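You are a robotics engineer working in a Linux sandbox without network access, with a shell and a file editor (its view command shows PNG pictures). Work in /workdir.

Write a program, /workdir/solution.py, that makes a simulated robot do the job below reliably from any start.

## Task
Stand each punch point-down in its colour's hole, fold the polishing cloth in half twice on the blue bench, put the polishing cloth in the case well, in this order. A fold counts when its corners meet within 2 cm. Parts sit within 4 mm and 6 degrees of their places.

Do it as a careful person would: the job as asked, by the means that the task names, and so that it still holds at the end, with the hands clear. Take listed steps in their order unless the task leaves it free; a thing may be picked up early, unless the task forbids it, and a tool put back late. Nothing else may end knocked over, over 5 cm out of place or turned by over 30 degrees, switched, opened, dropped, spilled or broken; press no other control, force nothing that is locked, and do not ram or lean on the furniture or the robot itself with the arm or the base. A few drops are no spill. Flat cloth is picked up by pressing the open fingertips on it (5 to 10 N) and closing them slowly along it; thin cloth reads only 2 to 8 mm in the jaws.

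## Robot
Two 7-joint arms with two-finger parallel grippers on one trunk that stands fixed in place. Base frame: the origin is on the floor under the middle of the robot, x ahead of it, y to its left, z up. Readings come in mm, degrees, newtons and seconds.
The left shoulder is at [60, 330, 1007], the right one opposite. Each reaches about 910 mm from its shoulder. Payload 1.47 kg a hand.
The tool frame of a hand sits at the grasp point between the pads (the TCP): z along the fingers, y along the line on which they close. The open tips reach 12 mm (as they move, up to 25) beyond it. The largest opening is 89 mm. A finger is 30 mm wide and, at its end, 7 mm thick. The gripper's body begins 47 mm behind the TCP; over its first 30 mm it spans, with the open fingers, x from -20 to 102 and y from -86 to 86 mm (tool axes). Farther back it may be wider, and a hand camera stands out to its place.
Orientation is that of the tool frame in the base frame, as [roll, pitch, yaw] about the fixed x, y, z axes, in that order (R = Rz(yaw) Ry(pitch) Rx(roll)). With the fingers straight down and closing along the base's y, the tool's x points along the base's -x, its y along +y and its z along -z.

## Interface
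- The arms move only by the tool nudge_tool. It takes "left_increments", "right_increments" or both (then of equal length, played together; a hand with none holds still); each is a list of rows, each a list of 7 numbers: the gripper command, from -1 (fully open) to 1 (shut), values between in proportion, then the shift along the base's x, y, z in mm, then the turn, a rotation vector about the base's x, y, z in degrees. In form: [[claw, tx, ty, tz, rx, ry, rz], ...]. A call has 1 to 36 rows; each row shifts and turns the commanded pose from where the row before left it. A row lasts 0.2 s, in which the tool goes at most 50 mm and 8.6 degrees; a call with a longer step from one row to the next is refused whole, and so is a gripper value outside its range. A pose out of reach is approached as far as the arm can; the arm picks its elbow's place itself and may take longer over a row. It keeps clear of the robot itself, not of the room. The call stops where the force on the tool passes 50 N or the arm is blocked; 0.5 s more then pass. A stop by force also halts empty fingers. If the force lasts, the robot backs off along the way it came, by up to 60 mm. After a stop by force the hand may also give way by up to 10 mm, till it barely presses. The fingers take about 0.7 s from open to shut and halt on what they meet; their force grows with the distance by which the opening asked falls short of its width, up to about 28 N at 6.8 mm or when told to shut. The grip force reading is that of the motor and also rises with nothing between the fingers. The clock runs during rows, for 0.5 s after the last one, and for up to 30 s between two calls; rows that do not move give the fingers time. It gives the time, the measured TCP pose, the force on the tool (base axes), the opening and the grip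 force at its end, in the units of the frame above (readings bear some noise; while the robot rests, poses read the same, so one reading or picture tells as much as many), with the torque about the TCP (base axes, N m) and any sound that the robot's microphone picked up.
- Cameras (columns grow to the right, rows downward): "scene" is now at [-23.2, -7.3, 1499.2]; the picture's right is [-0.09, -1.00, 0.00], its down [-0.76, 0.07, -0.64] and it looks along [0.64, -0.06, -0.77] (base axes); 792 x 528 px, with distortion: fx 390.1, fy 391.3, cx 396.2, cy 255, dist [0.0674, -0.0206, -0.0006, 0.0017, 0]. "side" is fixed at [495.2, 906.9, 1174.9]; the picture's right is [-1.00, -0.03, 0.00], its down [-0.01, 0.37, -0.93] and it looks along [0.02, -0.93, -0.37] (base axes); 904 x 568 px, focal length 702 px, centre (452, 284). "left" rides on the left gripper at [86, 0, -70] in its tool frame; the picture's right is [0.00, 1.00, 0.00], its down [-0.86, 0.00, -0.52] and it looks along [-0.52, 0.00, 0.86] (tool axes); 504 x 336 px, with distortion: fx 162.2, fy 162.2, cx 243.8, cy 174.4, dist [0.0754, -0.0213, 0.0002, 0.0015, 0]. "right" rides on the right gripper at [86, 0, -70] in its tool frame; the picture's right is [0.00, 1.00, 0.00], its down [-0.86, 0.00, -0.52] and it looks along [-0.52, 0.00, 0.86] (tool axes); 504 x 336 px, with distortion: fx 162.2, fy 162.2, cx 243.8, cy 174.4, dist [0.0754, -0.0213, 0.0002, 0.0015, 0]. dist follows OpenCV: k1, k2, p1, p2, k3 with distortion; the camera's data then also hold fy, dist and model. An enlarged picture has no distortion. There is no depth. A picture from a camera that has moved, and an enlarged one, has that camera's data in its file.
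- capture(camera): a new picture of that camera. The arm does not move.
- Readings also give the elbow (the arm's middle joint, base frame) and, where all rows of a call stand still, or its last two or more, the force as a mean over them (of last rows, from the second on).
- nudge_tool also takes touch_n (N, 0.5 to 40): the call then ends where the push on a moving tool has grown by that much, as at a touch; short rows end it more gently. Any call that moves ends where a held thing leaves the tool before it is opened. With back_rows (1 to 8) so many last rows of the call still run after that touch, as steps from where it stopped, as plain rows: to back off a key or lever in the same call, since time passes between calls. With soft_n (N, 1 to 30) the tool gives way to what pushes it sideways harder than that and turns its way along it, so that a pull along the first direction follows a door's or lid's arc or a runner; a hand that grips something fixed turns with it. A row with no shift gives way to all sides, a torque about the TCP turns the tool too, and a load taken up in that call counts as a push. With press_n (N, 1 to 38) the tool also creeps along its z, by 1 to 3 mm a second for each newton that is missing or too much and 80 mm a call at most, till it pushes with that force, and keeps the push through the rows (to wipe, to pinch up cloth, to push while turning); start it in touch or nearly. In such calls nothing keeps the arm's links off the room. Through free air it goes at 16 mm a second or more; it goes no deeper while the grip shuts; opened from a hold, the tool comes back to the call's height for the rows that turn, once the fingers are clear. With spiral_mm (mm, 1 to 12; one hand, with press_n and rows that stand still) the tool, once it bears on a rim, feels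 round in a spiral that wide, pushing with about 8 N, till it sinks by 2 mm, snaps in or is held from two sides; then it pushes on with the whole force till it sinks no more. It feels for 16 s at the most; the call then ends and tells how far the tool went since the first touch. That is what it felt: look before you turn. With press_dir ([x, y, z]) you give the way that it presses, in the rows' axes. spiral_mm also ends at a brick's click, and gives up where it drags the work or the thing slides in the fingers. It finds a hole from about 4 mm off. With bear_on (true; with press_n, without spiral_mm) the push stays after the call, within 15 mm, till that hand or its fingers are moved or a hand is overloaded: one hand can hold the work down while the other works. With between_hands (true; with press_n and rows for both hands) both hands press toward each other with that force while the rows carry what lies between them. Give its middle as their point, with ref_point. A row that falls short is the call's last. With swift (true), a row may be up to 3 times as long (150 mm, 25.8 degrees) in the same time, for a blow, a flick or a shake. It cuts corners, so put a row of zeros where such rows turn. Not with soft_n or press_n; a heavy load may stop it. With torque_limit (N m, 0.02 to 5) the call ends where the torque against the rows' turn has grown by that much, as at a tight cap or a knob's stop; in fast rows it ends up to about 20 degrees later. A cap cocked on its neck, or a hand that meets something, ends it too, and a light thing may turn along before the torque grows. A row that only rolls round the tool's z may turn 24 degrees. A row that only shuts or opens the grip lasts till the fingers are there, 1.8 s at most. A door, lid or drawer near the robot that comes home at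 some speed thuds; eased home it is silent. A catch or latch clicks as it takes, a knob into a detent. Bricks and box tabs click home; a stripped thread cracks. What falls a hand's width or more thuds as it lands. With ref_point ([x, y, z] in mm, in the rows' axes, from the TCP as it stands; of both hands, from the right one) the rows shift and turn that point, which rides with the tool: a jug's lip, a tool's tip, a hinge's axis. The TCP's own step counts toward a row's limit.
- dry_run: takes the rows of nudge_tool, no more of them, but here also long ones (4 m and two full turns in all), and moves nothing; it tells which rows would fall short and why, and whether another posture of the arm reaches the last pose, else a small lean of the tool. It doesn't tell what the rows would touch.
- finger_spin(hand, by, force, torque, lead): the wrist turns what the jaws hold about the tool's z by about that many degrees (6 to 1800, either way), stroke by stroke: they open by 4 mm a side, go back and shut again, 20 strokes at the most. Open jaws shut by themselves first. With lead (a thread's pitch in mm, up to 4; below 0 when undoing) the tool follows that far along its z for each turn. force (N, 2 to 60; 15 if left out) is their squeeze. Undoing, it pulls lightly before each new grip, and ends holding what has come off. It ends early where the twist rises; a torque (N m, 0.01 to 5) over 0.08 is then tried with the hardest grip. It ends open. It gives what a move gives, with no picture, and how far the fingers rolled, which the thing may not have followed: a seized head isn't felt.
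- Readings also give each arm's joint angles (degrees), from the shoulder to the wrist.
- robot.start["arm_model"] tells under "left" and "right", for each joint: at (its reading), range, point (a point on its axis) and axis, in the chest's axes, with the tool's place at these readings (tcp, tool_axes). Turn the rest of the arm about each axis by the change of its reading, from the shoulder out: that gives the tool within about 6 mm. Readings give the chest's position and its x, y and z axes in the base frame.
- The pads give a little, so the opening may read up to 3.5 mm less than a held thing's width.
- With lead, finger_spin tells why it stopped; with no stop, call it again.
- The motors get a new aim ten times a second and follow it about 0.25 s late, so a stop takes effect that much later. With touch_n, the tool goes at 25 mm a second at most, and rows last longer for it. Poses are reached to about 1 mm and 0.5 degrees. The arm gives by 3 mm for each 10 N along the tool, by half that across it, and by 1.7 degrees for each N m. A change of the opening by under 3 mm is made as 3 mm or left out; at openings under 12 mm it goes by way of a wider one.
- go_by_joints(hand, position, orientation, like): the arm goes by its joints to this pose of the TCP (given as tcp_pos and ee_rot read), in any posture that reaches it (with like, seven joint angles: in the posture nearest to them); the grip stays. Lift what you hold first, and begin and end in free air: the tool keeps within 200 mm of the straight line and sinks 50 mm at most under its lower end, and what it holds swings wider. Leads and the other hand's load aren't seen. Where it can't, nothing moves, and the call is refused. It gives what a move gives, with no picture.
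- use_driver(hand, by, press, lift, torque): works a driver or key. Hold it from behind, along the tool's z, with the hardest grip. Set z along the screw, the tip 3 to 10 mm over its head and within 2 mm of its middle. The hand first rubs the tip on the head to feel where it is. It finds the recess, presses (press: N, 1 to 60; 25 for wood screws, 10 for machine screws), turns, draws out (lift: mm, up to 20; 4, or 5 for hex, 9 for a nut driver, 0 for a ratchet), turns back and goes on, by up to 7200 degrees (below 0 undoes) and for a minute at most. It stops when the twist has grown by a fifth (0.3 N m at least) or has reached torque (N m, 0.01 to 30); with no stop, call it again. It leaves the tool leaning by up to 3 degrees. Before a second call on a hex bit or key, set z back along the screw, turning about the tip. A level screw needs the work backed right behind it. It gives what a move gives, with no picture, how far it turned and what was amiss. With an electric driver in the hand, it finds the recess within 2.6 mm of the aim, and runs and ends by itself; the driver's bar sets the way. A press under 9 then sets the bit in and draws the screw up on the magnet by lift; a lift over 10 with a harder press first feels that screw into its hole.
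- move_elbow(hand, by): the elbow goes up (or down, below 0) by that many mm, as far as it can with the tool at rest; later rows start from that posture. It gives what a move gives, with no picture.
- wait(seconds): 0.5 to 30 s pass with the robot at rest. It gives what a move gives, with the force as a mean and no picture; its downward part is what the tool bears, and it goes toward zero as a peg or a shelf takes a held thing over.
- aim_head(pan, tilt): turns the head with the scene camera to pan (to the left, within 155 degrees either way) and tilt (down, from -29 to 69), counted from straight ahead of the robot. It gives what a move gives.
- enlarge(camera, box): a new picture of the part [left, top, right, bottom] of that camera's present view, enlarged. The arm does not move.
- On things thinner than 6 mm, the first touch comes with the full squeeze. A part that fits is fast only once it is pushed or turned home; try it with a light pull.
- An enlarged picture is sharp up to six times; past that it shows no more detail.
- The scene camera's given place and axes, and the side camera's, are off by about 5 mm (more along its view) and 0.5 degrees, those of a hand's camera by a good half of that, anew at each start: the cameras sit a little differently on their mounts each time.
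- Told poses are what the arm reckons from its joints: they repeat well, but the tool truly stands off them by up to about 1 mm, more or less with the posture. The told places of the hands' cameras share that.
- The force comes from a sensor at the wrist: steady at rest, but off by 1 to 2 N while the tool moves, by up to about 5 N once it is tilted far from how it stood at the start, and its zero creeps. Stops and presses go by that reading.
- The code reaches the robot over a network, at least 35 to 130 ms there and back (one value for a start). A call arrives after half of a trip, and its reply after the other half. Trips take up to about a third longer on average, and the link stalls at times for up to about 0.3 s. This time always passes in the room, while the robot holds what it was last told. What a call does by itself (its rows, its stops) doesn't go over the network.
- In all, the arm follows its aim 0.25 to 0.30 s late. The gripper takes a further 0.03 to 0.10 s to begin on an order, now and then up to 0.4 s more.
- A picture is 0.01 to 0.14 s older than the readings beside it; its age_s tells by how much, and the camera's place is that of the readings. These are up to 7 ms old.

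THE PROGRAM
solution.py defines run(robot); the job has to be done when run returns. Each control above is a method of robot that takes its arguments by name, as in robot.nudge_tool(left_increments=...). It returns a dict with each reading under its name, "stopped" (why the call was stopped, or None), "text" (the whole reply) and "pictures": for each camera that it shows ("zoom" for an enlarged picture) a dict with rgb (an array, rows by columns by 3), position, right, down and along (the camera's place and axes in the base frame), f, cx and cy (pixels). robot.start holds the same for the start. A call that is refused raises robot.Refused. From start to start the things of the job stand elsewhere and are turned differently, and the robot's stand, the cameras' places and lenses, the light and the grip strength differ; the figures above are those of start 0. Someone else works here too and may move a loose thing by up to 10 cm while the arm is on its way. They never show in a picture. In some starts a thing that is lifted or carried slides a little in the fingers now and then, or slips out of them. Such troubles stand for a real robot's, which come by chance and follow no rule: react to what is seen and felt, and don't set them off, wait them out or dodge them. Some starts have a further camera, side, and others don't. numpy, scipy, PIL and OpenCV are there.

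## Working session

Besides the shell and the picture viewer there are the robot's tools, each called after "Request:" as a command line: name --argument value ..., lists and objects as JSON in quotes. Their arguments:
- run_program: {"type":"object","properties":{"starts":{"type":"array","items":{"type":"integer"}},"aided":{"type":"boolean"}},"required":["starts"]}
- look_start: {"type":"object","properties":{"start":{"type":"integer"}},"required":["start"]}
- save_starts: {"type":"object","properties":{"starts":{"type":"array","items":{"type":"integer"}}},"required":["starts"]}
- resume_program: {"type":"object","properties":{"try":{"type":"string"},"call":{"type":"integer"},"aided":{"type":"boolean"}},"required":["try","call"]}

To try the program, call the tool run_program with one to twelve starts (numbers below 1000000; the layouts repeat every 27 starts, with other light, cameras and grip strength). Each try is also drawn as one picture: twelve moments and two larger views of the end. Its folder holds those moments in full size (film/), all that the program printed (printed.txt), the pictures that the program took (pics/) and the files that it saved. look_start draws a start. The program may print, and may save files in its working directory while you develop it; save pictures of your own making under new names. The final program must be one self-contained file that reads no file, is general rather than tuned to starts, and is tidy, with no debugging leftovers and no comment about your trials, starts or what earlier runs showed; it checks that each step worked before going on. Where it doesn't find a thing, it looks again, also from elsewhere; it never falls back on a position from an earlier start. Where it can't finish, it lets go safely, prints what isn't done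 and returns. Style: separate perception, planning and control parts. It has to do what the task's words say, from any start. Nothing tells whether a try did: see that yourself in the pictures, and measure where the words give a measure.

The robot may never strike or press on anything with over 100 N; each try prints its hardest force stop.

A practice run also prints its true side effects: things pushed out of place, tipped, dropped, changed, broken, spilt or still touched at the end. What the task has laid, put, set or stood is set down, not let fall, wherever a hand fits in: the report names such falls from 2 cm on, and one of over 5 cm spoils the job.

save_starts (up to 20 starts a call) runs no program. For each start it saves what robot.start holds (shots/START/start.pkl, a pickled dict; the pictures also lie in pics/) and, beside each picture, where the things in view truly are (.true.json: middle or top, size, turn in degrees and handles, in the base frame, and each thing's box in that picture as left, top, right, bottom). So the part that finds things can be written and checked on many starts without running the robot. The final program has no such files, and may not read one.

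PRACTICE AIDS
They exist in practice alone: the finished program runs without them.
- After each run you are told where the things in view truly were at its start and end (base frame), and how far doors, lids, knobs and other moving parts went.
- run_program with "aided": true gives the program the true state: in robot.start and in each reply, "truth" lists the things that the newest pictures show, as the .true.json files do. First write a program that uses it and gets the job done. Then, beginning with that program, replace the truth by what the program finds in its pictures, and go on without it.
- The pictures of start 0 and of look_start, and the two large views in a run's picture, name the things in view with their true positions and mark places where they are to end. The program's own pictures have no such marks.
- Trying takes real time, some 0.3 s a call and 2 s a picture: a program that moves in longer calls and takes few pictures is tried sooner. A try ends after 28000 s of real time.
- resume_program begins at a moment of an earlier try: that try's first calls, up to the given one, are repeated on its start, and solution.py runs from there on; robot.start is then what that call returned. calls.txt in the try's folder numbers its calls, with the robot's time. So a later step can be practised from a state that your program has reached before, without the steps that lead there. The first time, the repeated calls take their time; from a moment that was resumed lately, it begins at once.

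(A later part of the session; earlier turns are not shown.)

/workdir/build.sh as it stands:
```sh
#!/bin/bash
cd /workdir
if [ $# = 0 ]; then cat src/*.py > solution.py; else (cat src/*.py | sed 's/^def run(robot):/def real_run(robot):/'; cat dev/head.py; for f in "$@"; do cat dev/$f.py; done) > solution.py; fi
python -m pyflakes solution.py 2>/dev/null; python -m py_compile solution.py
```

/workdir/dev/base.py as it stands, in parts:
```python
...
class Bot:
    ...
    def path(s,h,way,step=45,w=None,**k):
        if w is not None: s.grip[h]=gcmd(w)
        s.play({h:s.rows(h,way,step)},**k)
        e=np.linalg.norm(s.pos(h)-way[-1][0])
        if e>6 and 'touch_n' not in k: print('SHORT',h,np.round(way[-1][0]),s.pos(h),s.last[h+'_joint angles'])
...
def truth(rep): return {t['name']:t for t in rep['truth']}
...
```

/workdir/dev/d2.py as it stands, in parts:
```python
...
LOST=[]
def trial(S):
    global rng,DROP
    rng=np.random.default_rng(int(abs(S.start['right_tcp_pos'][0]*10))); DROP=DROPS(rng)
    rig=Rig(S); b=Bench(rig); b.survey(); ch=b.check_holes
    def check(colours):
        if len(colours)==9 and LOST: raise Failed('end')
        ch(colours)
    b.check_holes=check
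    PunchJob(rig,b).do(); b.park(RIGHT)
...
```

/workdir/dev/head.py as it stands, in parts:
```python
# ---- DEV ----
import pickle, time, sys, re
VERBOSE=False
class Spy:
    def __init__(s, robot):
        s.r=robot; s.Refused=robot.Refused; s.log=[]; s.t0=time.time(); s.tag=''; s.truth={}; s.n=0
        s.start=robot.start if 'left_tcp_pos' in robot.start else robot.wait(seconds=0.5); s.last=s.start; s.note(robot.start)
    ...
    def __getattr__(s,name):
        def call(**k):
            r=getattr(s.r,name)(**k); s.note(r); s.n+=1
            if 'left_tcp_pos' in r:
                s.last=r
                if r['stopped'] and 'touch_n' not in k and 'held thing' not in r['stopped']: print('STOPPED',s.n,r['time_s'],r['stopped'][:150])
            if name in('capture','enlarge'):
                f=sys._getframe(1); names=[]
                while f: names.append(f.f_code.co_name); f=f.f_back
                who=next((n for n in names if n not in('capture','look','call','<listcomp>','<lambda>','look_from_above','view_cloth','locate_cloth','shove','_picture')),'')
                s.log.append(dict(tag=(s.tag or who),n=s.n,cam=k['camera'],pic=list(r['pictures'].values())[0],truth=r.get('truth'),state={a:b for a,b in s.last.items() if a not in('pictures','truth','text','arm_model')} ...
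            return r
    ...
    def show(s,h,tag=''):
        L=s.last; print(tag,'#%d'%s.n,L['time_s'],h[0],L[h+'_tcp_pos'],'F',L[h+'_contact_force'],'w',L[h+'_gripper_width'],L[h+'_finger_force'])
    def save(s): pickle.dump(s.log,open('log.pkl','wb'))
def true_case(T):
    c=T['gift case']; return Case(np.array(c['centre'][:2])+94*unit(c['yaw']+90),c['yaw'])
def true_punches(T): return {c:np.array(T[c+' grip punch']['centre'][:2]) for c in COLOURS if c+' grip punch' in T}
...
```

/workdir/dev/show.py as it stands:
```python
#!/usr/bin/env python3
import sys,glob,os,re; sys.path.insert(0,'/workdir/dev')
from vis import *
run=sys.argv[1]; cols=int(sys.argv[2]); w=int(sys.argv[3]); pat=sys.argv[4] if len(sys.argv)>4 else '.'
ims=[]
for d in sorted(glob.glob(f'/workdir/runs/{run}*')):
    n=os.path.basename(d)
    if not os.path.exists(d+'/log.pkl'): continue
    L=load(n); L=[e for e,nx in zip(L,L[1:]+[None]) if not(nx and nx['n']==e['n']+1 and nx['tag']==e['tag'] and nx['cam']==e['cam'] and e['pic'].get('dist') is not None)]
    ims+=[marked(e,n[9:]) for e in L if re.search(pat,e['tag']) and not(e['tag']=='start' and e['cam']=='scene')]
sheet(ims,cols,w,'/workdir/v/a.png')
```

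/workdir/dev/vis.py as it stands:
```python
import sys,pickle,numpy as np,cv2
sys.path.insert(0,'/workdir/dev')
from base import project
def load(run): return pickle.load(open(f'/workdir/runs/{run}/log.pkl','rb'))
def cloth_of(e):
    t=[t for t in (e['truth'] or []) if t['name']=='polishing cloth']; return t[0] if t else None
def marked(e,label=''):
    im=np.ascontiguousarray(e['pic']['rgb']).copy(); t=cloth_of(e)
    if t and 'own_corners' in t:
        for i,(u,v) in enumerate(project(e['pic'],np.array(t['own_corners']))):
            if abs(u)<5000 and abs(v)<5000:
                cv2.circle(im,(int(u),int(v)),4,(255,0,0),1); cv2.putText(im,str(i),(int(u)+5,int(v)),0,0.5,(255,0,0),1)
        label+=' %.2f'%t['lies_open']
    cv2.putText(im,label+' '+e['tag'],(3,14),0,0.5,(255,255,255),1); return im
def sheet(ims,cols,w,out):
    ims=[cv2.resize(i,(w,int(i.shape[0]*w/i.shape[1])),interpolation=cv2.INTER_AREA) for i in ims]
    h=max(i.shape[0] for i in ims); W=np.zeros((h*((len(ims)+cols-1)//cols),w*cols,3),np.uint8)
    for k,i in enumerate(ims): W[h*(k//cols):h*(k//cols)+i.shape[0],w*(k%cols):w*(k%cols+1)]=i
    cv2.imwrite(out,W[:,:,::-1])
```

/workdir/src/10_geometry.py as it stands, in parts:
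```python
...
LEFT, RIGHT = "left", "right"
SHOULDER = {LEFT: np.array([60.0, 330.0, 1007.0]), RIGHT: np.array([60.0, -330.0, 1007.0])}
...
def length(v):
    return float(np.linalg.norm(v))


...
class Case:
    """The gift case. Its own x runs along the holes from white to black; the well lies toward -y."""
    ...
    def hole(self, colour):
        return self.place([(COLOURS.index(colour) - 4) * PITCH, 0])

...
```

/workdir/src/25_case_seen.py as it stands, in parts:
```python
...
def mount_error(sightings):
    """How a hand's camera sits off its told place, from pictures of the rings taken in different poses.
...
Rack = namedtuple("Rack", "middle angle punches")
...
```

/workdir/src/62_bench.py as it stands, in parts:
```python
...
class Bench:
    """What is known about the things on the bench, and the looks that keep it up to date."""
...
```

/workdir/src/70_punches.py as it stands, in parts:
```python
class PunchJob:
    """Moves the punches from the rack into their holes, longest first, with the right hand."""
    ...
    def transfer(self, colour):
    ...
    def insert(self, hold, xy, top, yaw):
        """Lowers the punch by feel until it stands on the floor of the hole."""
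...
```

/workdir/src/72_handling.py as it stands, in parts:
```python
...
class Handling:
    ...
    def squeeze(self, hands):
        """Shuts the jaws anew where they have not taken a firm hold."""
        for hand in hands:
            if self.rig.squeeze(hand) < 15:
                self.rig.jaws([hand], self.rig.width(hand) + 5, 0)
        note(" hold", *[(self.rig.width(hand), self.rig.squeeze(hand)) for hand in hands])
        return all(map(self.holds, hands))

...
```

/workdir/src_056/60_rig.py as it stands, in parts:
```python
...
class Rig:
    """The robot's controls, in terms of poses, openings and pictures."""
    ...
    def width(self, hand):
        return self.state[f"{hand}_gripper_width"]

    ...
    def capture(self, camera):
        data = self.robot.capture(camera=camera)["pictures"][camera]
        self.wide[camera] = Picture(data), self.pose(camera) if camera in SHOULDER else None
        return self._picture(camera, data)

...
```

Request:
run_program --starts '[88,93,99]' --aided true

```text
start 88: the program ran to its end; ended at 744 s after 408 calls; force stops 0; side effects: none; picture: runs/057_start88/film.png
truly, at the start (base frame, mm): gift case middle [696.0, 9.0, 771.0], turned 66.0 degrees; white grip punch middle [578.0, -247.0, 802.0], turned -80.0 degrees; yellow grip punch middle [456.0, -267.0, 804.0], turned -80.0 degrees; orange grip punch middle [639.0, -236.0, 806.0], turned -80.0 degrees; red grip punch middle [517.0, -257.0, 808.0], turned -80.0 degrees; pink grip punch middle [670.0, -231.0, 810.0], turned -80.0 degrees; purple grip punch middle [425.0, -273.0, 812.0], turned -80.0 degrees; blue grip punch middle [548.0, -252.0, 814.0], turned -80.0 degrees; green grip punch middle [609.0, -241.0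, 816.0], turned -80.0 degrees; black grip punch middle [487.0, -262.0, 818.0], turned -80.0 degrees; polishing cloth middle [580.0, 359.0, 758.0], its own corners [[605.0, 430.0, 741.0], [689.0, 337.0, 754.0], [635.0, 257.0, 741.0], [503.0, 365.0, 743.0]], 37% lying open; blue bench top [755.0, 150.0, 740.0], turned -90.0 degrees; case well top [713.0, 1.0, 746.0], turned 66.0 degrees; tempering block middle [548.0, -252.0, 771.0], turned 10.0 degrees
truly, at the end (base frame, mm): gift case middle [696.0, 9.0, 771.0], turned 66.0 degrees; white grip punch middle [559.0, -65.0, 802.0], turned -40.0 degrees; yellow grip punch middle [572.0, -38.0, 804.0], turned -39.0 degrees; orange grip punch middle [585.0, -9.0, 806.0], turned 35.0 degrees; red grip punch middle [598.0, 19.0, 808.0], turned -39.0 degrees; pink grip punch middle [611.0, 48.0, 810.0], turned -40.0 degrees; purple grip punch middle [624.0, 76.0, 812.0], turned -47.0 degrees; blue grip punch middle [636.0, 104.0, 814.0], turned -47.0 degrees; green grip punch middle [649.0, 132.0, 816.0], turned -41.0 degrees; black grip punch middle [662.0, 161.0, 818.0], turned -54.0 degrees; polishing cloth middle [710.0, -9.0, 751.0], its own corners [[805.0, 26.0, 747.0], [801.0, 32.0, 749.0], [793.0, 10.0, 747.0], [802.0, 20.0, 747.0]], 26% lying open; blue bench top [755.0, 150.0, 740.0], turned -90.0 degrees; case well top [713.0, 1.0, 746.0], turned 66.0 degrees
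547.3, -251.9] 9.5 1
#228 401 rack [547.2, -252.2] 9.7 1
#235 415 rack [547.3, -251.6] 9.3 1
#249 436 case [611.2, 47.2] 65.7
#251 441 holes 9 {}
#255 448 case [611.7, 46.6] 65.4
#260 456 cloth [570.9, 347.2] | open 0.37 top 56 d [97, 176, 188]  
#260 456 flat? 0.352 [124.9, 188.9, 94.5, 199.3]
#266 465 cloth [442.0, 430.3] | open 0.37 top 52 d [89, 156, 190]  
#266 465 corner [553.9, 385.2] 141.0 12.2
#273 484 cloth [556.8, 358.5] | open 0.83 top 23 d [198, 320, 395]  
#273 484 flat? 0.801 [262.8, 284.8, 233.6, 283.9]
#279 496 cloth [476.2, 425.0] | open 0.82 top 21 d [204, 336, 383]  
#279 496 corner [657.1, 450.6] 190.7 3.3
#286 514 cloth [553.6, 359.3] | open 0.68 top 20 d [177, 300, 418]  
#286 514 flat? 0.648 [286.3, 174.5, 261.8, 290.5]
#292 526 cloth [433.9, 432.3] | open 0.67 top 15 d [175, 289, 414]  
#292 526 corner [588.2, 416.9] 175.0 2.6
#299 544 cloth [547.9, 361.0] | open 0.98 top 7 d [289, 398, 422] [7, 5, 5, 1] 
#299 544 flat? 0.946 [285.6, 286.1, 285.8, 286.7]
#321 582 cloth [549.8, 360.5] | open 1.00 top 5 d [290, 410, 422] [5, 5, 2, 1] 
#321 582 tent [552.1, 361.3] -57.6 [13.0, 14.0, 17.0, 17.0, 15.0, 6.0, 2.0, 1.0]
#330 608  hold (2.3, 20.6) (2.3, 27.8)
#339 626 cloth [596.4, 286.4] | open 0.52 top 18 d [7, 10, 292, 295, 297, 300] [3, 1, 1, 2] 
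#339 626 folded? [4.8, 5.7] 0.957
#345 637 cloth [499.6, 595.2] | open 0.51 top 18 d [6, 10, 292, 296, 298, 302] [3, 1, 1, 2] 
#355 652 cloth [502.0, 593.5] | open 0.51 top 15 d [6, 9, 292, 296, 297, 301] [3, 1, 1, 2] 
#361 661 cloth [459.6, 601.7] | open 0.51 top 15 d [3, 9, 286, 287, 290, 291] [3, 1, -13, -14] 
#363 667  hold (2.7, 28.1)
#365 670  page 292.7 15.5 -1.7
#371 680 cloth [527.8, 600.2] | open 0.27 top 16 d [6, 7, 9, 11, 11, 16] 601,671,5 604,668,1 593,669,12 602,670,12 
#377 688 cloth [527.3, 600.0] | open 0.27 top 16 d [6, 7, 8, 9, 11, 14] 601,672,5 603,668,1 594,670,11 602,671,12 
#377 688 folded? [1.2, 2.4] 0.976
#377 688 lay right [0, 180]
#383 698 cloth [376.7, 320.5] | open 0.26 top 12 d [6, 7, 9, 10, 11, 15] 448,395,5 451,391,1 441,392,12 450,394,12 
#389 707 cloth [378.7, 95.9] | open 0.26 top 15 d [3, 9, 11, 11, 14, 15] 448,171,3 449,169,1 441,162,11 450,169,12 
#394 719  hold (6.5, 27.9)
#396 726  glance None
#404 739 case [610.7, 47.5] 65.7
#406 740 cloth well [713.6, 0.9] (array([706.,  -7.]), -11.9) | open 0.26 top 28 d [7, 7, 12, 13, 20, 23] 805,26,7 801,32,9 793,10,7 802,20,7 [710.0, -9.0, 751.0]
#406 740 folded? [3.1, 9.5] 0.945
Done.
sim 744.5 real 2035 calls 408

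start 93: the program ran to its end; ended at 483 s after 277 calls; force stops 0; side effects: none; picture: runs/057_start93/film.png
truly, at the start (base frame, mm): gift case middle [699.0, 48.0, 771.0], turned 85.0 degrees; white grip punch middle [587.0, -244.0, 802.0], turned -100.0 degrees; yellow grip punch middle [465.0, -223.0, 804.0], turned -100.0 degrees; orange grip punch middle [648.0, -255.0, 806.0], turned -100.0 degrees; red grip punch middle [526.0, -234.0, 808.0], turned -100.0 degrees; pink grip punch middle [679.0, -261.0, 810.0], turned -100.0 degrees; purple grip punch middle [434.0, -217.0, 812.0], turned -100.0 degrees; blue grip punch middle [556.0, -239.0, 814.0], turned -100.0 degrees; green grip punch middle [618.0, -250.0, 816.0], turned -100.0 degrees; black grip punch middle [495.0, -228.0, 818.0], turned -100.0 degrees; polishing cloth middle [531.0, 357.0, 756.0], its own corners [[546.0, 413.0, 743.0], [599.0, 345.0, 773.0], [601.0, 250.0, 741.0], [418.0, 369.0, 741.0]], 37% lying open; blue bench top [805.0, 150.0, 740.0], turned -90.0 degrees; case well top [718.0, 46.0, 746.0], turned 85.0 degrees
truly, at the end (base frame, mm): gift case middle [699.0, 48.0, 771.0], turned 85.0 degrees; white grip punch middle [594.0, -67.0, 802.0], turned -47.0 degrees; yellow grip punch middle [597.0, -36.0, 804.0], turned -46.0 degrees; orange grip punch middle [600.0, -5.0, 806.0], turned -47.0 degrees; red grip punch middle [603.0, 26.0, 808.0], turned -45.0 degrees; pink grip punch middle [606.0, 57.0, 810.0], turned -38.0 degrees; purple grip punch middle [608.0, 87.0, 812.0], turned -47.0 degrees; blue grip punch middle [611.0, 119.0, 814.0], turned -28.0 degrees; green grip punch middle [614.0, 149.0, 816.0], turned -38.0 degrees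; black grip punch middle [617.0, 180.0, 818.0], turned -50.0 degrees; polishing cloth middle [722.0, 55.0, 752.0], its own corners [[785.0, -3.0, 747.0], [764.0, 16.0, 747.0], [784.0, -14.0, 762.0], [786.0, -18.0, 760.0]], 26% lying open; blue bench top [805.0, 150.0, 740.0], turned -90.0 degrees; case well top [718.0, 46.0, 746.0], turned 85.0 degrees
#8 13 case [604.8, 57.7] 85.0
#14 23 mount left [0.3, -1.1, -0.0, -0.1, 0.2, 0.0]
#22 34 case [608.5, 55.8] 85.0
#28 44 mount right [-0.7, 1.6, 0.6, -0.2, -0.1, -0.1]
#33 52 rack [556.5, -239.4] -9.6 9
#143 219 case [605.2, 56.1] 85.0
#145 224 holes 9 {}
#149 232 case [604.6, 56.0] 84.9
#154 238 cloth [519.9, 346.6] | open 0.37 top 59 d [91, 185, 218]  
#154 238 flat? 0.359 [202.0, 189.9, 182.3, 73.6]
#160 249 cloth [460.0, 490.6] | open 0.37 top 49 d [79, 218, 219]  
#160 249 corner [576.6, 490.2] 194.6 7.1
#167 267 cloth [596.7, 431.7] | open 0.68 top 15 d [206, 294, 416]  
#167 267 flat? 0.646 [288.3, 203.9, 219.6, 289.2]
#173 279 cloth [478.4, 497.3] | open 0.67 top 18 d [206, 290, 410]  
#173 279 corner [624.8, 511.6] 184.1 6.9
#180 297 cloth [599.3, 433.9] | open 0.97 top 11 d [282, 393, 422] [1, 1, 1, 1] 
#180 297 flat? 0.948 [284.7, 283.5, 278.3, 288.9]
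#197 329 cloth [599.9, 436.8] | open 0.99 top 6 d [289, 403, 422] [1, 1, 1, 1] 
#197 329 tent [602.3, 437.5] -59.0 [49.0, 44.0, 44.0, 49.0, 47.0, 32.0, 26.0, 24.0]
#206 353  hold (2.4, 19.6) (2.4, 19.9)
#215 372 cloth [623.4, 377.8] | open 0.52 top 13 d [5, 8, 289, 294, 297, 301] [2, 1, 1, 1] 
#215 372 folded? [2.9, 7.5] 0.978
#221 382 cloth [550.9, 596.5] | open 0.52 top 12 d [6, 8, 291, 296, 298, 303] [2, 1, 1, 1] 
#231 399 cloth [552.2, 596.9] | open 0.53 top 10 d [6, 7, 290, 295, 296, 301] [2, 1, 1, 1] 
#237 408 cloth [509.6, 599.3] | open 0.52 top 9 d [5, 6, 290, 294, 295, 299] [2, 1, -5, -8] 
#239 414  hold (2.8, 28.1)
#241 417  page 295.4 14.5 -3.3
#247 428 cloth [582.7, 597.7] | open 0.27 top 20 d [5, 10, 11, 13, 14, 19] 655,670,2 660,668,1 643,667,9 653,667,12 
#253 436 cloth [582.0, 600.0] | open 0.26 top 17 d [3, 9, 10, 11, 13, 15] 653,673,2 656,672,1 643,670,9 652,670,11 
#253 436 folded? [2.0, 2.5] 0.968
#253 436 lay left [180, 0]
#260 447 cloth [431.2, 597.9] | open 0.27 top 14 d [3, 9, 10, 11, 13, 15] 502,671,2 505,670,1 492,668,9 501,668,11 
#263 456  hold (11.2, 27.8)
#265 463  glance None
#273 478 case [604.8, 56.1] 85.0
#275 479 cloth well [717.4, 46.2] (array([718.,  59.]), -12.7) | open 0.26 top 30 d [5, 19, 20, 28, 39, 43] 785,-3,7 764,16,7 784,-14,22 786,-18,20 [722.0, 55.0, 752.0]
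#275 479 folded? [6.0, 8.3] 0.954
Done.
sim 482.8 real 1453 calls 277

start 99: the program ran to its end; ended at 505 s after 301 calls; force stops 0; side effects: none; picture: runs/057_start99/film.png
truly, at the start (base frame, mm): gift case middle [661.0, 57.0, 771.0], turned 162.0 degrees; white grip punch middle [637.0, -163.0, 802.0], turned -97.0 degrees; yellow grip punch middle [514.0, -149.0, 804.0], turned -97.0 degrees; orange grip punch middle [699.0, -170.0, 806.0], turned -97.0 degrees; red grip punch middle [575.0, -156.0, 808.0], turned -97.0 degrees; pink grip punch middle [729.0, -174.0, 810.0], turned -97.0 degrees; purple grip punch middle [483.0, -145.0, 812.0], turned -97.0 degrees; blue grip punch middle [606.0, -159.0, 814.0], turned -97.0 degrees; green grip punch middle [668.0, -167.0, 816.0], turned -97.0 degrees; black grip punch middle [545.0, -152.0, 818.0], turned -97.0 degrees; polishing cloth middle [565.0, 396.0, 758.0], its own corners [[581.0, 464.0, 741.0], [662.0, 376.0, 743.0], [608.0, 273.0, 741.0], [481.0, 456.0, 741.0]], 36% lying open; blue bench top [755.0, 150.0, 740.0], turned -90.0 degrees; case well top [666.0, 75.0, 746.0], turned 162.0 degrees
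truly, at the end (base frame, mm): gift case middle [661.0, 57.0, 771.0], turned 162.0 degrees; white grip punch middle [750.0, -70.0, 802.0], turned -126.0 degrees; yellow grip punch middle [720.0, -61.0, 804.0], turned -105.0 degrees; orange grip punch middle [691.0, -51.0, 806.0], turned -120.0 degrees; red grip punch middle [662.0, -42.0, 808.0], turned -112.0 degrees; pink grip punch middle [632.0, -33.0, 810.0], turned -111.0 degrees; purple grip punch middle [602.0, -23.0, 812.0], turned -111.0 degrees; blue grip punch middle [573.0, -14.0, 814.0], turned -112.0 degrees; green grip punch middle [543.0, -4.0, 816.0], turned -112.0 degrees; black grip punch middle [513.0, 5.0, 818.0], turned -74.0 degrees; polishing cloth middle [657.0, 77.0, 750.0], its own corners [[743.0, 121.0, 757.0], [748.0, 122.0, 750.0], [747.0, 120.0, 748.0], [738.0, 117.0, 747.0]], 27% lying open; blue bench top [755.0, 150.0, 740.0], turned -90.0 degrees; case well top [666.0, 75.0, 746.0], turned 162.0 degrees
, -0.6, -0.0, 0.0, 0.0]
#22 34 case [633.2, -33.1] 161.9
#28 44 mount right [-0.8, -0.4, 1.1, -0.0, -0.2, -0.0]
#33 53 rack [606.0, -158.1] -7.0 9
#110 161 rack [605.6, -157.3] -6.9 3
#148 214 case [631.7, -30.8] 162.0
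#150 216 holes 9 {}
#154 223 case [633.4, -32.1] 162.5
#159 229 cloth [556.2, 380.4] | open 0.36 top 53 d [100, 198, 223]  
#159 229 flat? 0.340 [188.6, 153.5, 118.8, 156.5]
#165 239 cloth [435.3, 506.2] | open 0.39 top 46 d [49, 215, 227]  
#165 239 corner [539.0, 482.3] 182.2 7.9
#172 256 cloth [539.9, 405.3] | open 0.63 top 20 d [155, 292, 425]  
#172 256 flat? 0.589 [272.5, 156.3, 283.6, 286.4]
#178 268 cloth [434.3, 494.8] | open 0.64 top 20 d [158, 286, 422]  
#178 268 corner [547.6, 507.2] 189.7 13.4
#187 287 cloth [638.4, 427.2] | open 0.62 top 33 d [163, 287, 411]  
#187 287 flat? 0.589 [163.0, 284.5, 243.6, 276.4]
#193 300 cloth [413.9, 509.6] | open 0.64 top 24 d [163, 295, 415]  
#193 300 corner [563.7, 534.0] 188.3 10.4
#200 317 cloth [551.5, 428.1] | open 0.98 top 7 d [288, 397, 421] [6, 1, 1, 1] 
#200 317 flat? 0.948 [284.4, 283.8, 285.3, 285.6]
#222 357 cloth [551.4, 426.9] | open 1.00 top 5 d [291, 411, 423] [5, 1, 1, 1] 
#222 357 tent [552.8, 427.2] -56.1 [30.0, 29.0, 31.0, 34.0, 33.0, 21.0, 16.0, 15.0]
#230 380  hold (2.4, 23.3) (2.8, 24.1)
#239 398 cloth [584.6, 373.5] | open 0.52 top 21 d [5, 16, 291, 291, 293, 294] [1, 2, 3, 1] 
#239 398 folded? [1.3, 5.8] 0.964
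#245 407 cloth [502.8, 597.0] | open 0.51 top 22 d [5, 16, 297, 298, 298, 299] [1, 2, 3, 1] 
#255 423 cloth [503.9, 594.8] | open 0.52 top 16 d [5, 13, 294, 295, 297, 298] [1, 3, 3, 1] 
#261 432 cloth [458.2, 597.7] | open 0.51 top 17 d [6, 17, 291, 293, 294, 296] [-16, -4, 3, 1] 
#263 439  hold (3.6, 23.9)
#265 442  page 291.4 14.5 -2.3
#271 452 cloth [529.9, 597.5] | open 0.27 top 17 d [3, 4, 6, 11, 12, 13] 598,661,10 604,671,4 601,670,3 600,667,1 
#277 461 cloth [530.5, 597.0] | open 0.27 top 17 d [3, 4, 6, 10, 11, 12] 598,662,10 604,671,4 601,670,3 600,667,1 
#277 461 folded? [2.1, 2.3] 0.983
#277 461 lay left [180, 0]
#284 471 cloth [380.9, 597.9] | open 0.28 top 17 d [2, 5, 6, 10, 11, 12] 449,663,10 455,671,4 453,671,3 452,667,1 
#287 479  hold (5.6, 23.9)
#289 487  glance [-1.7, -0.5]
#297 501 case [633.3, -31.9] 162.6
#299 502 cloth well [667.2, 75.9] (array([655.,  77.]), -10.4) | open 0.27 top 24 d [3, 9, 10, 10, 12, 12] 743,121,17 748,122,10 747,120,8 738,117,7 [657.0, 77.0, 750.0]
#299 502 folded? [7.5, 9.9] 0.947
Done.
sim 505.3 real 1573 calls 301
```

```bash
cd /workdir; head -32 runs/057_start88/printed.txt | cut -c1-200; python dev/show.py 057 4 490 'glance|look_into|stow|view_well'; python - <<'E'
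import sys; sys.path.insert(0,'dev')
from vis import *
ims=[]
for r in ('057_start88','057_start93','057_start99'):
    L=[e for e in load(r) if e['pic'].get('dist') is None]
    ims+=[marked(e,str(e['n'])) for e in (L[-4],L[-3],L[-1])]
sheet(ims,3,640,'v/a.png')
E
```

```text
#8 12 case [612.0, 43.7] 65.5
#14 22 mount left [-1.5, 2.0, -1.0, -0.3, -0.3, 0.0]
#22 33 case [612.2, 46.4] 65.6
#28 44 mount right [-0.4, 0.2, -6.3, -0.1, 0.1, 0.0]
#33 54 rack [547.4, -252.1] 9.8 9
#52 87 rack [547.2, -251.6] 9.8 8
#124 211  spiral time_s: 210.8
left_tcp_pos: [329.9, 560.1, 1100.1]
left_ee_rot: [179.9, 0.2, 19.9]
left_contact_force: [0.3, 0.2, -0.4]
left_mean force: [0.22, 0.2, -0.24]
left_moment: [-0.03, 0.04, 0.03]
left_gripper_width: 88.9
left_finger_force: 0.1
left_joint angles: [-17.7, -24.7, -17.4, 117.7, -7.2, 86.3, -13
#127 230  spiral time_s: 230.1
left_tcp_pos: [329.9, 560.1, 1100.1]
left_ee_rot: [179.9, 0.2, 19.9]
left_contact_force: [0.1, 0.5, -0.2]
left_mean force: [0.26, 0.32, -0.11]
left_moment: [-0.06, 0.0, 0.01]
left_gripper_width: 88.9
left_finger_force: 0.0
left_joint angles: [-17.7, -24.7, -17.4, 117.7, -7.2, 86.3, -13
#164 279 case [611.1, 46.7] 65.5
#168 289 holes 8 {}
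#170 293 rack [547.2, -251.9] 9.6 0
#172 296 case [611.2, 47.2] 65.6
#176 306 holes 8 {}
#178 309  spots 0.77 0.16 0.00
#184 315 fallen 0.82 [591.4, -4.4, 812.3, 222.7, -3.6]
#184 315 lies [true [567.0, -26.0, 808.0] tilt 90] orange [611.2, 13.8, 814.0] [-7.3, -6.8, -0.6] False
```

View /workdir/v/a.png

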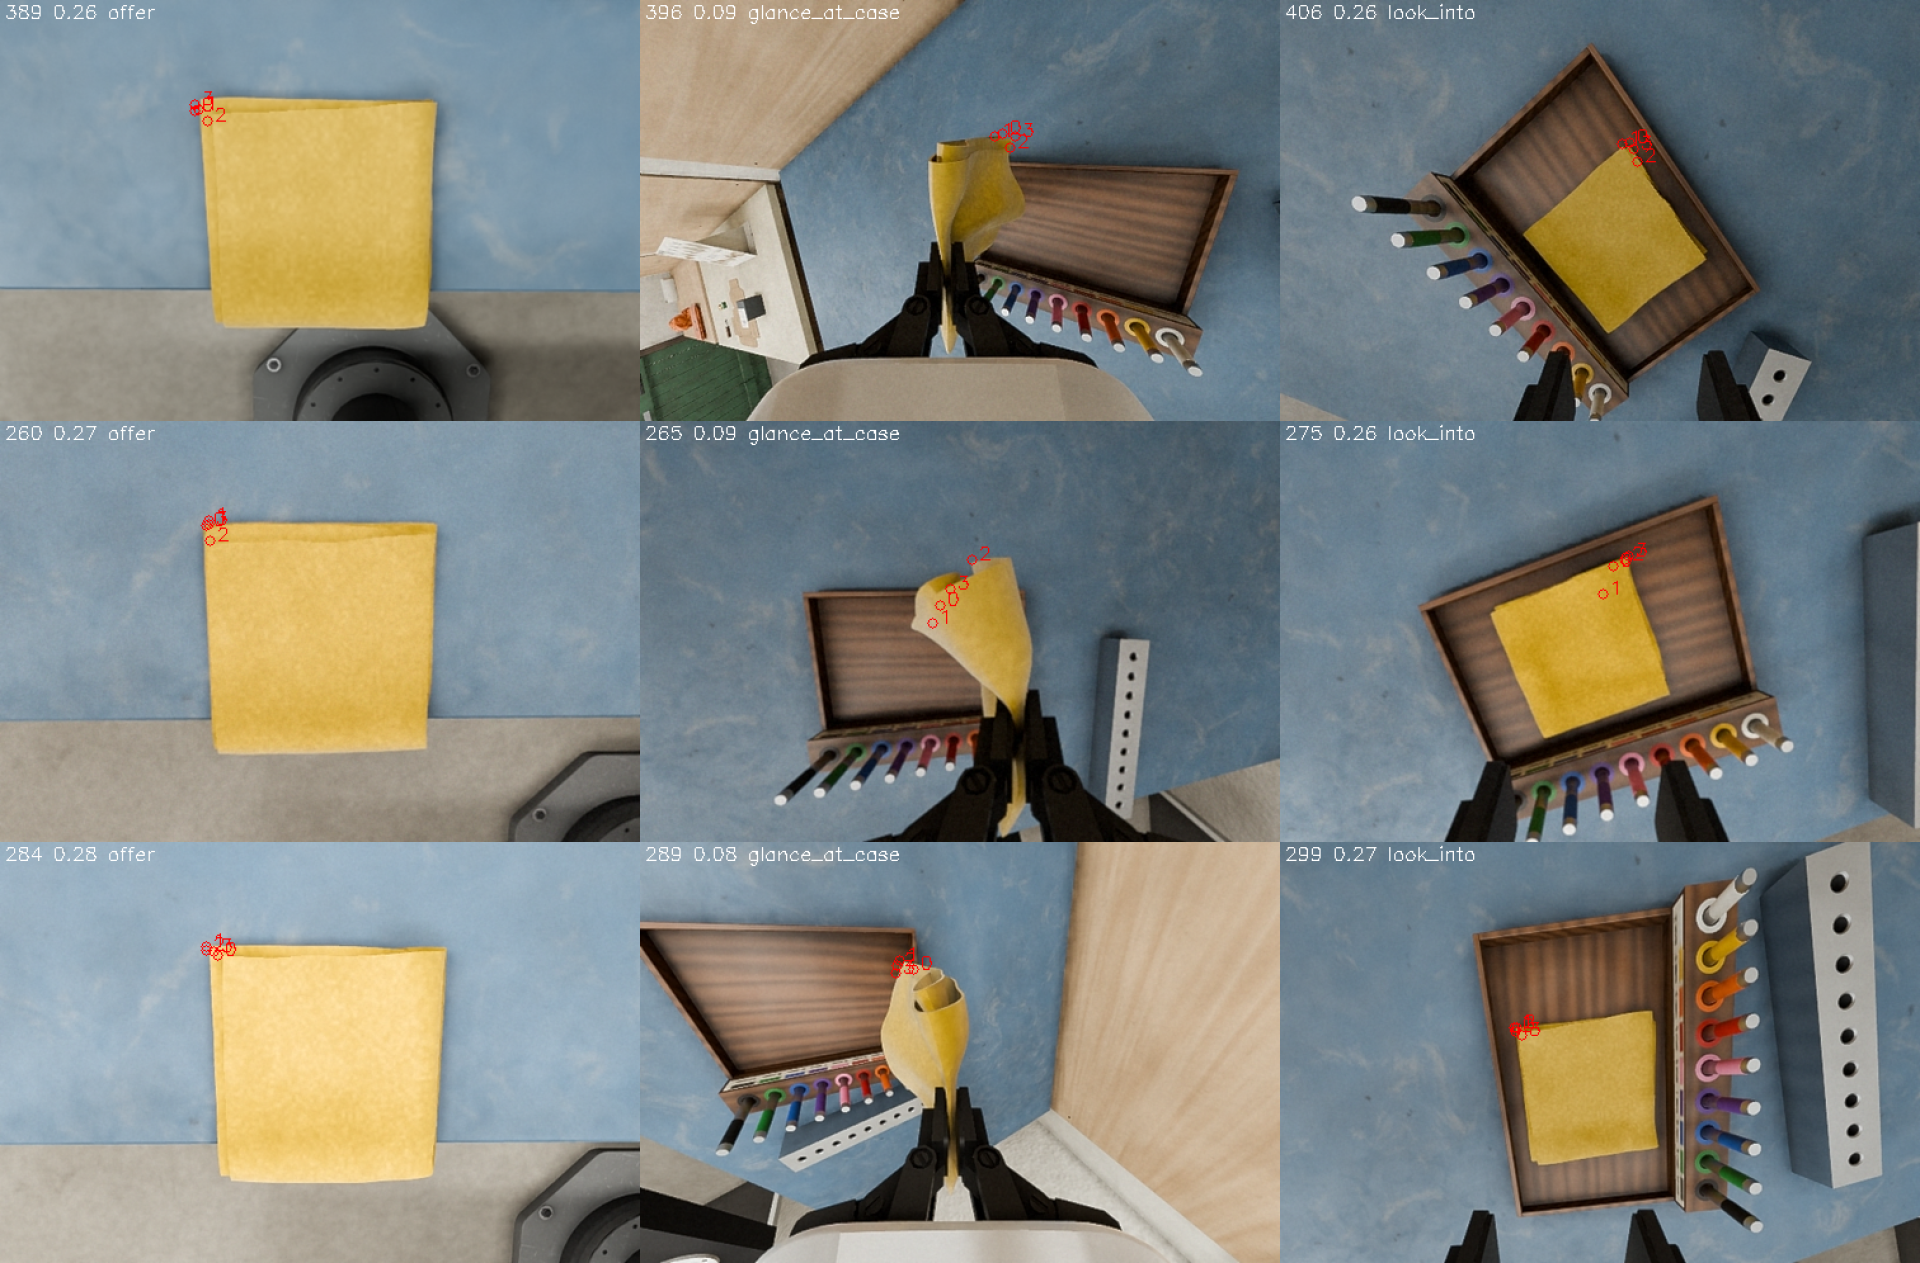

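```bash
cd /workdir; grep -v '^left\|^right\|^$' runs/057_start88/printed.txt | sed -n 5,45p | cut -c1-200; sed -n 116,132p runs/057_start88/calls.txt; python - <<'E'
import sys; sys.path.insert(0,'dev')
from vis import *
ims=[]
for e in load('057_start88'):
    if 40<e['n']<54 or 112<e['n']<140 or 200<e['n']<238:
        t=[t for t in e['truth'] or [] if 'punch' in t['name'] and (t['tilt']>0 or t['name'][:3] in('ora',))]
        print(e['n'],e['tag'],e['state']['right_tcp_pos'],e['state']['right_ee_rot'],e['state']['right_gripper_width'],[(x['name'][:5],x['centre'],x['tilt']) for x in t])
        if e['n'] in range(44,53) or e['n'] in range(116,136) or e['n'] in range(222,236): ims.append(marked(e,str(e['n'])))
sheet(ims,4,480,'v/a.png')
E
```

```text
#33 54 rack [547.4, -252.1] 9.8 9
#52 87 rack [547.2, -251.6] 9.8 8
#124 211  spiral time_s: 210.8
#127 230  spiral time_s: 230.1
#164 279 case [611.1, 46.7] 65.5
#168 289 holes 8 {}
#170 293 rack [547.2, -251.9] 9.6 0
#172 296 case [611.2, 47.2] 65.6
#176 306 holes 8 {}
#178 309  spots 0.77 0.16 0.00
#184 315 fallen 0.82 [591.4, -4.4, 812.3, 222.7, -3.6]
#184 315 lies [true [567.0, -26.0, 808.0] tilt 90] orange [611.2, 13.8, 814.0] [-7.3, -6.8, -0.6] False
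#186 322  lower [-0.6, -0.3, -1.4] [-0.1, 0.1, 0.0]
#188 325  took 12.2
#188 325  fetch right Hold(pitch=86.5, offset=29.8, depth=0, inset=8.8)
#194 337  spots 0.90 0.00 0.00
#200 343 fallen 0.91 [512.4, -418.3, 749.4, 238.1, -3.6]
#200 343 lies [true [494.0, -446.0, 746.0] tilt 90] orange [526.7, -395.4, 751.1] [-5.3, -8.5, -0.6] True
#201 343  stand Hold(pitch=82.0, offset=27.7, depth=0, inset=7.9) [669.4, -231.2] 69.2 6.0
#203 352  lower [0.1, 1.4, 0.3] [0.2, -0.1, 3.7]
#205 356  took 11.8
#206 360  upright [true [670.0, -232.0, 874.0] tilt 0] orange
#208 364  tap 0 49.5 [-1.8, 1.6, 0.0]
#214 375 rack [547.4, -252.4] 9.8 1
#221 388 rack [547.3, -251.9] 9.5 1
#228 401 rack [547.2, -252.2] 9.7 1
#235 415 rack [547.3, -251.6] 9.3 1
#249 436 case [611.2, 47.2] 65.7
#251 441 holes 9 {}
#255 448 case [611.7, 46.6] 65.4
#260 456 cloth [570.9, 347.2] | open 0.37 top 56 d [97, 176, 188]  
#260 456 flat? 0.352 [124.9, 188.9, 94.5, 199.3]
#266 465 cloth [442.0, 430.3] | open 0.37 top 52 d [89, 156, 190]  
#266 465 corner [553.9, 385.2] 141.0 12.2
#273 484 cloth [556.8, 358.5] | open 0.83 top 23 d [198, 320, 395]  
#273 484 flat? 0.801 [262.8, 284.8, 233.6, 283.9]
#279 496 cloth [476.2, 425.0] | open 0.82 top 21 d [204, 336, 383]  
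#279 496 corner [657.1, 450.6] 190.7 3.3
#286 514 cloth [553.6, 359.3] | open 0.68 top 20 d [177, 300, 418]  
#286 514 flat? 0.648 [286.3, 174.5, 261.8, 290.5]
#292 526 cloth [433.9, 432.3] | open 0.67 top 15 d [175, 289, 414]  
116 185.7 s nudge_tool
117 186.9 s nudge_tool
118 188.9 s nudge_tool
119 189.0 s enlarge
120 189.9 s nudge_tool
121 191.4 s nudge_tool
122 192.6 s nudge_tool
123 193.4 s nudge_tool
124 210.8 s nudge_tool
125 211.9 s nudge_tool
126 212.7 s nudge_tool
127 230.1 s nudge_tool
128 231.4 s nudge_tool
129 232.8 s nudge_tool
130 233.8 s nudge_tool
131 234.7 s nudge_tool
132 234.7 s enlarge
45 see_punch [654.9, 154.8, 934.7] [-179.9, -25.1, 35.7] 19.4 [('orang', [639.0, -236.0, 806.0], 0)]
47 see_punch [600.3, -242.8, 925.0] [-179.7, -19.7, 9.5] 30.0 [('orang', [639.0, -236.0, 806.0], 0)]
52 view_rack [536.2, -188.8, 1015.9] [180.0, 0.1, 100.0] 88.9 [('orang', [639.0, -236.0, 806.0], 0)]
114 see_punch [639.3, -233.9, 906.3] [179.9, -0.2, 9.7] 30.0 [('orang', [639.0, -236.0, 806.0], 0)]
119 place [586.5, -8.6, 929.8] [-179.8, -0.5, 50.7] 12.2 [('orang', [587.0, -8.0, 878.0], 2)]
132 place [585.6, -8.7, 929.5] [-179.7, -0.1, 50.6] 11.8 [('orang', [576.0, -20.0, 888.0], 35)]
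138 see_punch [585.1, -10.2, 917.1] [-179.8, -0.3, 51.0] 18.6 [('orang', [571.0, -30.0, 808.0], 90)]
214 view_rack [537.3, -190.4, 1016.9] [179.9, 0.0, 99.4] 88.9 [('yello', [572.0, -38.0, 804.0], 2), ('orang', [670.0, -231.0, 806.0], 0)]
216 see_punch [668.7, -230.4, 904.1] [179.7, 0.4, 9.9] 29.6 [('yello', [572.0, -38.0, 804.0], 2), ('orang', [670.0, -231.0, 806.0], 0)]
221 view_rack [536.4, -188.8, 1014.6] [179.7, -0.1, 99.9] 88.9 [('yello', [572.0, -38.0, 804.0], 2), ('orang', [670.0, -231.0, 806.0], 2)]
223 see_punch [669.5, -232.3, 906.2] [-179.8, 0.0, 9.5] 29.6 [('yello', [572.0, -38.0, 804.0], 2), ('orang', [670.0, -231.0, 806.0], 2)]
228 view_rack [536.6, -188.5, 1014.3] [179.9, 0.1, 99.5] 88.9 [('yello', [572.0, -38.0, 804.0], 2), ('orang', [670.0, -231.0, 806.0], 1)]
230 see_punch [670.3, -232.0, 906.2] [180.0, -0.1, 9.6] 29.6 [('yello', [572.0, -38.0, 804.0], 2), ('orang', [670.0, -231.0, 806.0], 1)]
235 view_rack [536.3, -189.9, 1014.8] [-180.0, 0.0, 99.5] 88.9 [('yello', [572.0, -38.0, 804.0], 2), ('orang', [670.0, -231.0, 806.0], 1)]
237 see_punch [669.7, -231.5, 905.8] [179.9, -0.1, 9.6] 29.6 [('yello', [572.0, -38.0, 804.0], 2), ('orang', [670.0, -231.0, 806.0], 1)]
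```

View /workdir/v/a.png

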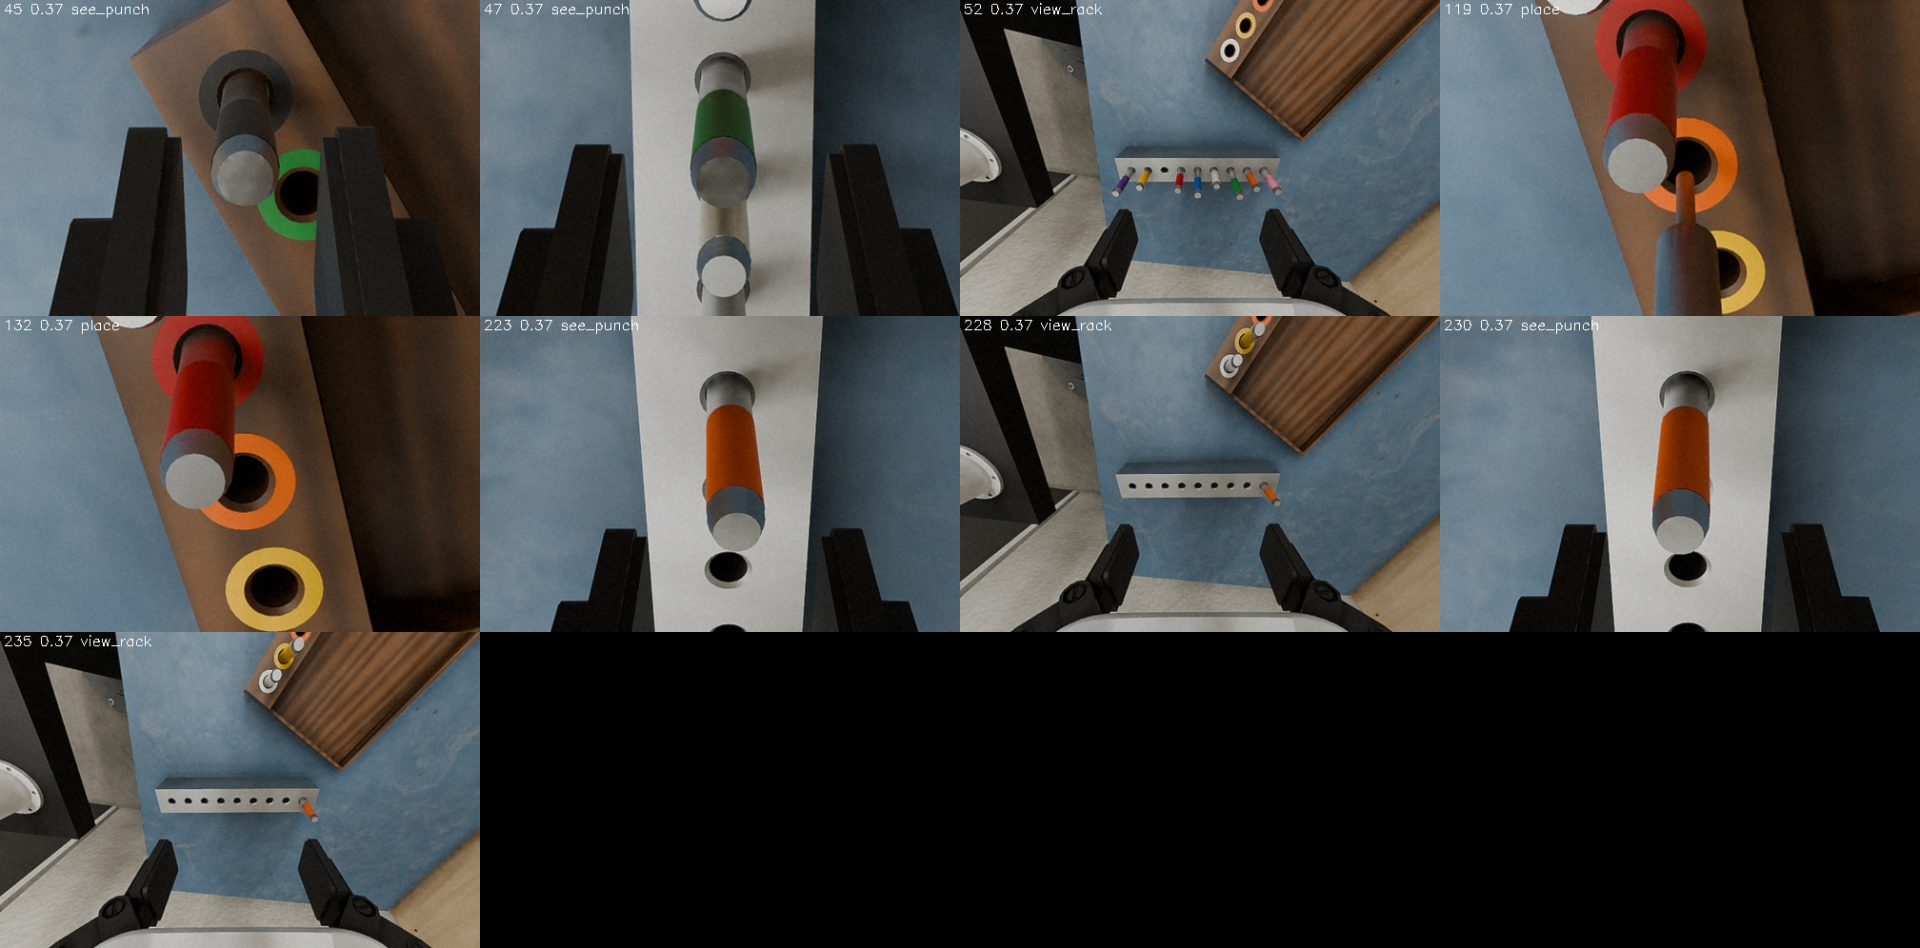

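```bash
cd /workdir; sed -n 46,52p runs/057_start88/calls.txt; sed -n 216,221p runs/057_start88/calls.txt; python - <<'E'
t=open('dev/head.py').read()
t=t.replace("s.truth={}; s.n=0","s.truth={}; s.n=0; s.calls=[]")
t=t.replace("                s.last=r\n","                s.last=r; s.calls.append(dict(n=s.n,name=name,k=k,who=[sys._getframe(i).f_code.co_name for i in range(2,6) if sys._getframe(i-1).f_back],r={a:b for a,b in r.items() if a not in('pictures','arm_model')}))\n                if SHOW: s.show(SHOW,name+' '+str(r['stopped'] or '')[:60])\n")
t=t.replace("VERBOSE=False","VERBOSE=False; SHOW=None")
t=t.replace("def save(s): pickle.dump(s.log,open('log.pkl','wb'))","def save(s): pickle.dump(s.log,open('log.pkl','wb')); pickle.dump(s.calls,open('calls.pkl','wb'))")
t=t.replace("who=[sys._getframe(i).f_code.co_name for i in range(2,6) if sys._getframe(i-1).f_back]","who=[f.name for f in traceback.extract_stack()][-7:-1]").replace("import pickle, time, sys, re","import pickle, time, sys, re, traceback")
t+='''
def known_bench(S,rig):
    S.capture(camera='scene'); T=S.truth; b=Bench(rig); b.case=true_case(T); k=T['tempering block']; P=true_punches(T)
    b.edge=T['blue bench']['top'][0]-423 if 'top' in T['blue bench'] else T['blue bench']['centre'][0]-423
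    b.placed=[c for c in P if length(P[c]-b.case.hole(c))<5]; mid=np.array(k['centre'][:2])
    b.rack=Rack(mid,k['yaw'],{c:P[c] for c in P if length(P[c]-mid)<130})
    for h in SHOULDER: rig.opening[h]=0 if rig.squeeze(h)>10 else rig.width(h)
    return b
'''
open('dev/head.py','w').write(t)
open('dev/g1.py','w').write('''
def trial(S):
    global VERBOSE,SHOW
    VERBOSE=True; SHOW=RIGHT; rig=Rig(S); b=known_bench(S,rig); rig.mount_error[RIGHT]=np.array([-0.4, 0.2, -6.3, -0.1, 0.1, 0.0])
    b.case=Case([611.2,47.2],65.6); J=PunchJob(rig,b); print(J.transfer('orange'), S.truth['orange grip punch'])
''')
E
cat dev/ch.py | head -20; ./build.sh g1
```

```text
46 78.7 s nudge_tool
47 78.8 s enlarge
48 81.4 s nudge_tool
49 82.4 s nudge_tool
50 83.5 s nudge_tool
51 86.8 s nudge_tool
52 86.9 s enlarge
216 379.6 s enlarge
217 382.1 s nudge_tool
218 383.3 s nudge_tool
219 384.4 s nudge_tool
220 387.6 s nudge_tool
221 387.7 s enlarge
def truth_cloth(S,tag,rig=None,h=LEFT):
    if rig is not None:
        S.tag=tag; c=np.array(S.truth['polishing cloth']['centre'],float) if 'polishing cloth' in S.truth else np.array([550,350,740.])
        h=tip_of(rig.pose(h)); rig.look('scene',np.r_[circle(c,170,BENCH_Z),circle(h,120,h[2])]); S.tag=''
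    t=S.truth.get('polishing cloth')
    if not t: return
    K=np.array(t['own_corners']); d=lambda i,j:round(length(K[i]-K[j]))
    print('#%d %.0f'%(S.n,S.last['time_s']),tag,' '.join('%d,%d,%d'%(k[0],k[1],k[2]-740) for k in K),'open',t['lies_open'],'top',t['top_z']-740,'d',[d(0,1),d(1,2),d(2,3),d(3,0),d(0,2),d(1,3)])
def setup(S,calib=True):
    rig=Rig(S); b=Bench(rig); rig.rest(RIGHT,PARK[RIGHT]); b.locate_case(LEFT)
    if calib: b.calibrate(LEFT)
    b.locate_edge(); T=S.truth
    if 'gift case' in T: note('case err',b.case.middle-true_case(T).middle,'edge',b.edge,T['blue bench']['top'][0]-b.edge)
    return rig,b,Handling(rig)
def see(S,b,c,tag,r=250):
    S.tag=tag; o=b.locate_cloth(c,r); S.tag=''; truth_cloth(S,tag); K=np.array(S.truth['polishing cloth']['own_corners'])[:,:2] if 'polishing cloth' in S.truth else np.zeros((1,2))
    print('    area %.3f'%(o.area/CLOTH_SIDE**2),'box',o.box().size.round(),'corners',' '.join('%d@%.0f:%.0f'%(np.argmin(np.linalg.norm(K-k.point,axis=1)),np.linalg.norm(K-k.point,axis=1).min(),k.doubt) for k in o.corners))
    return o
```

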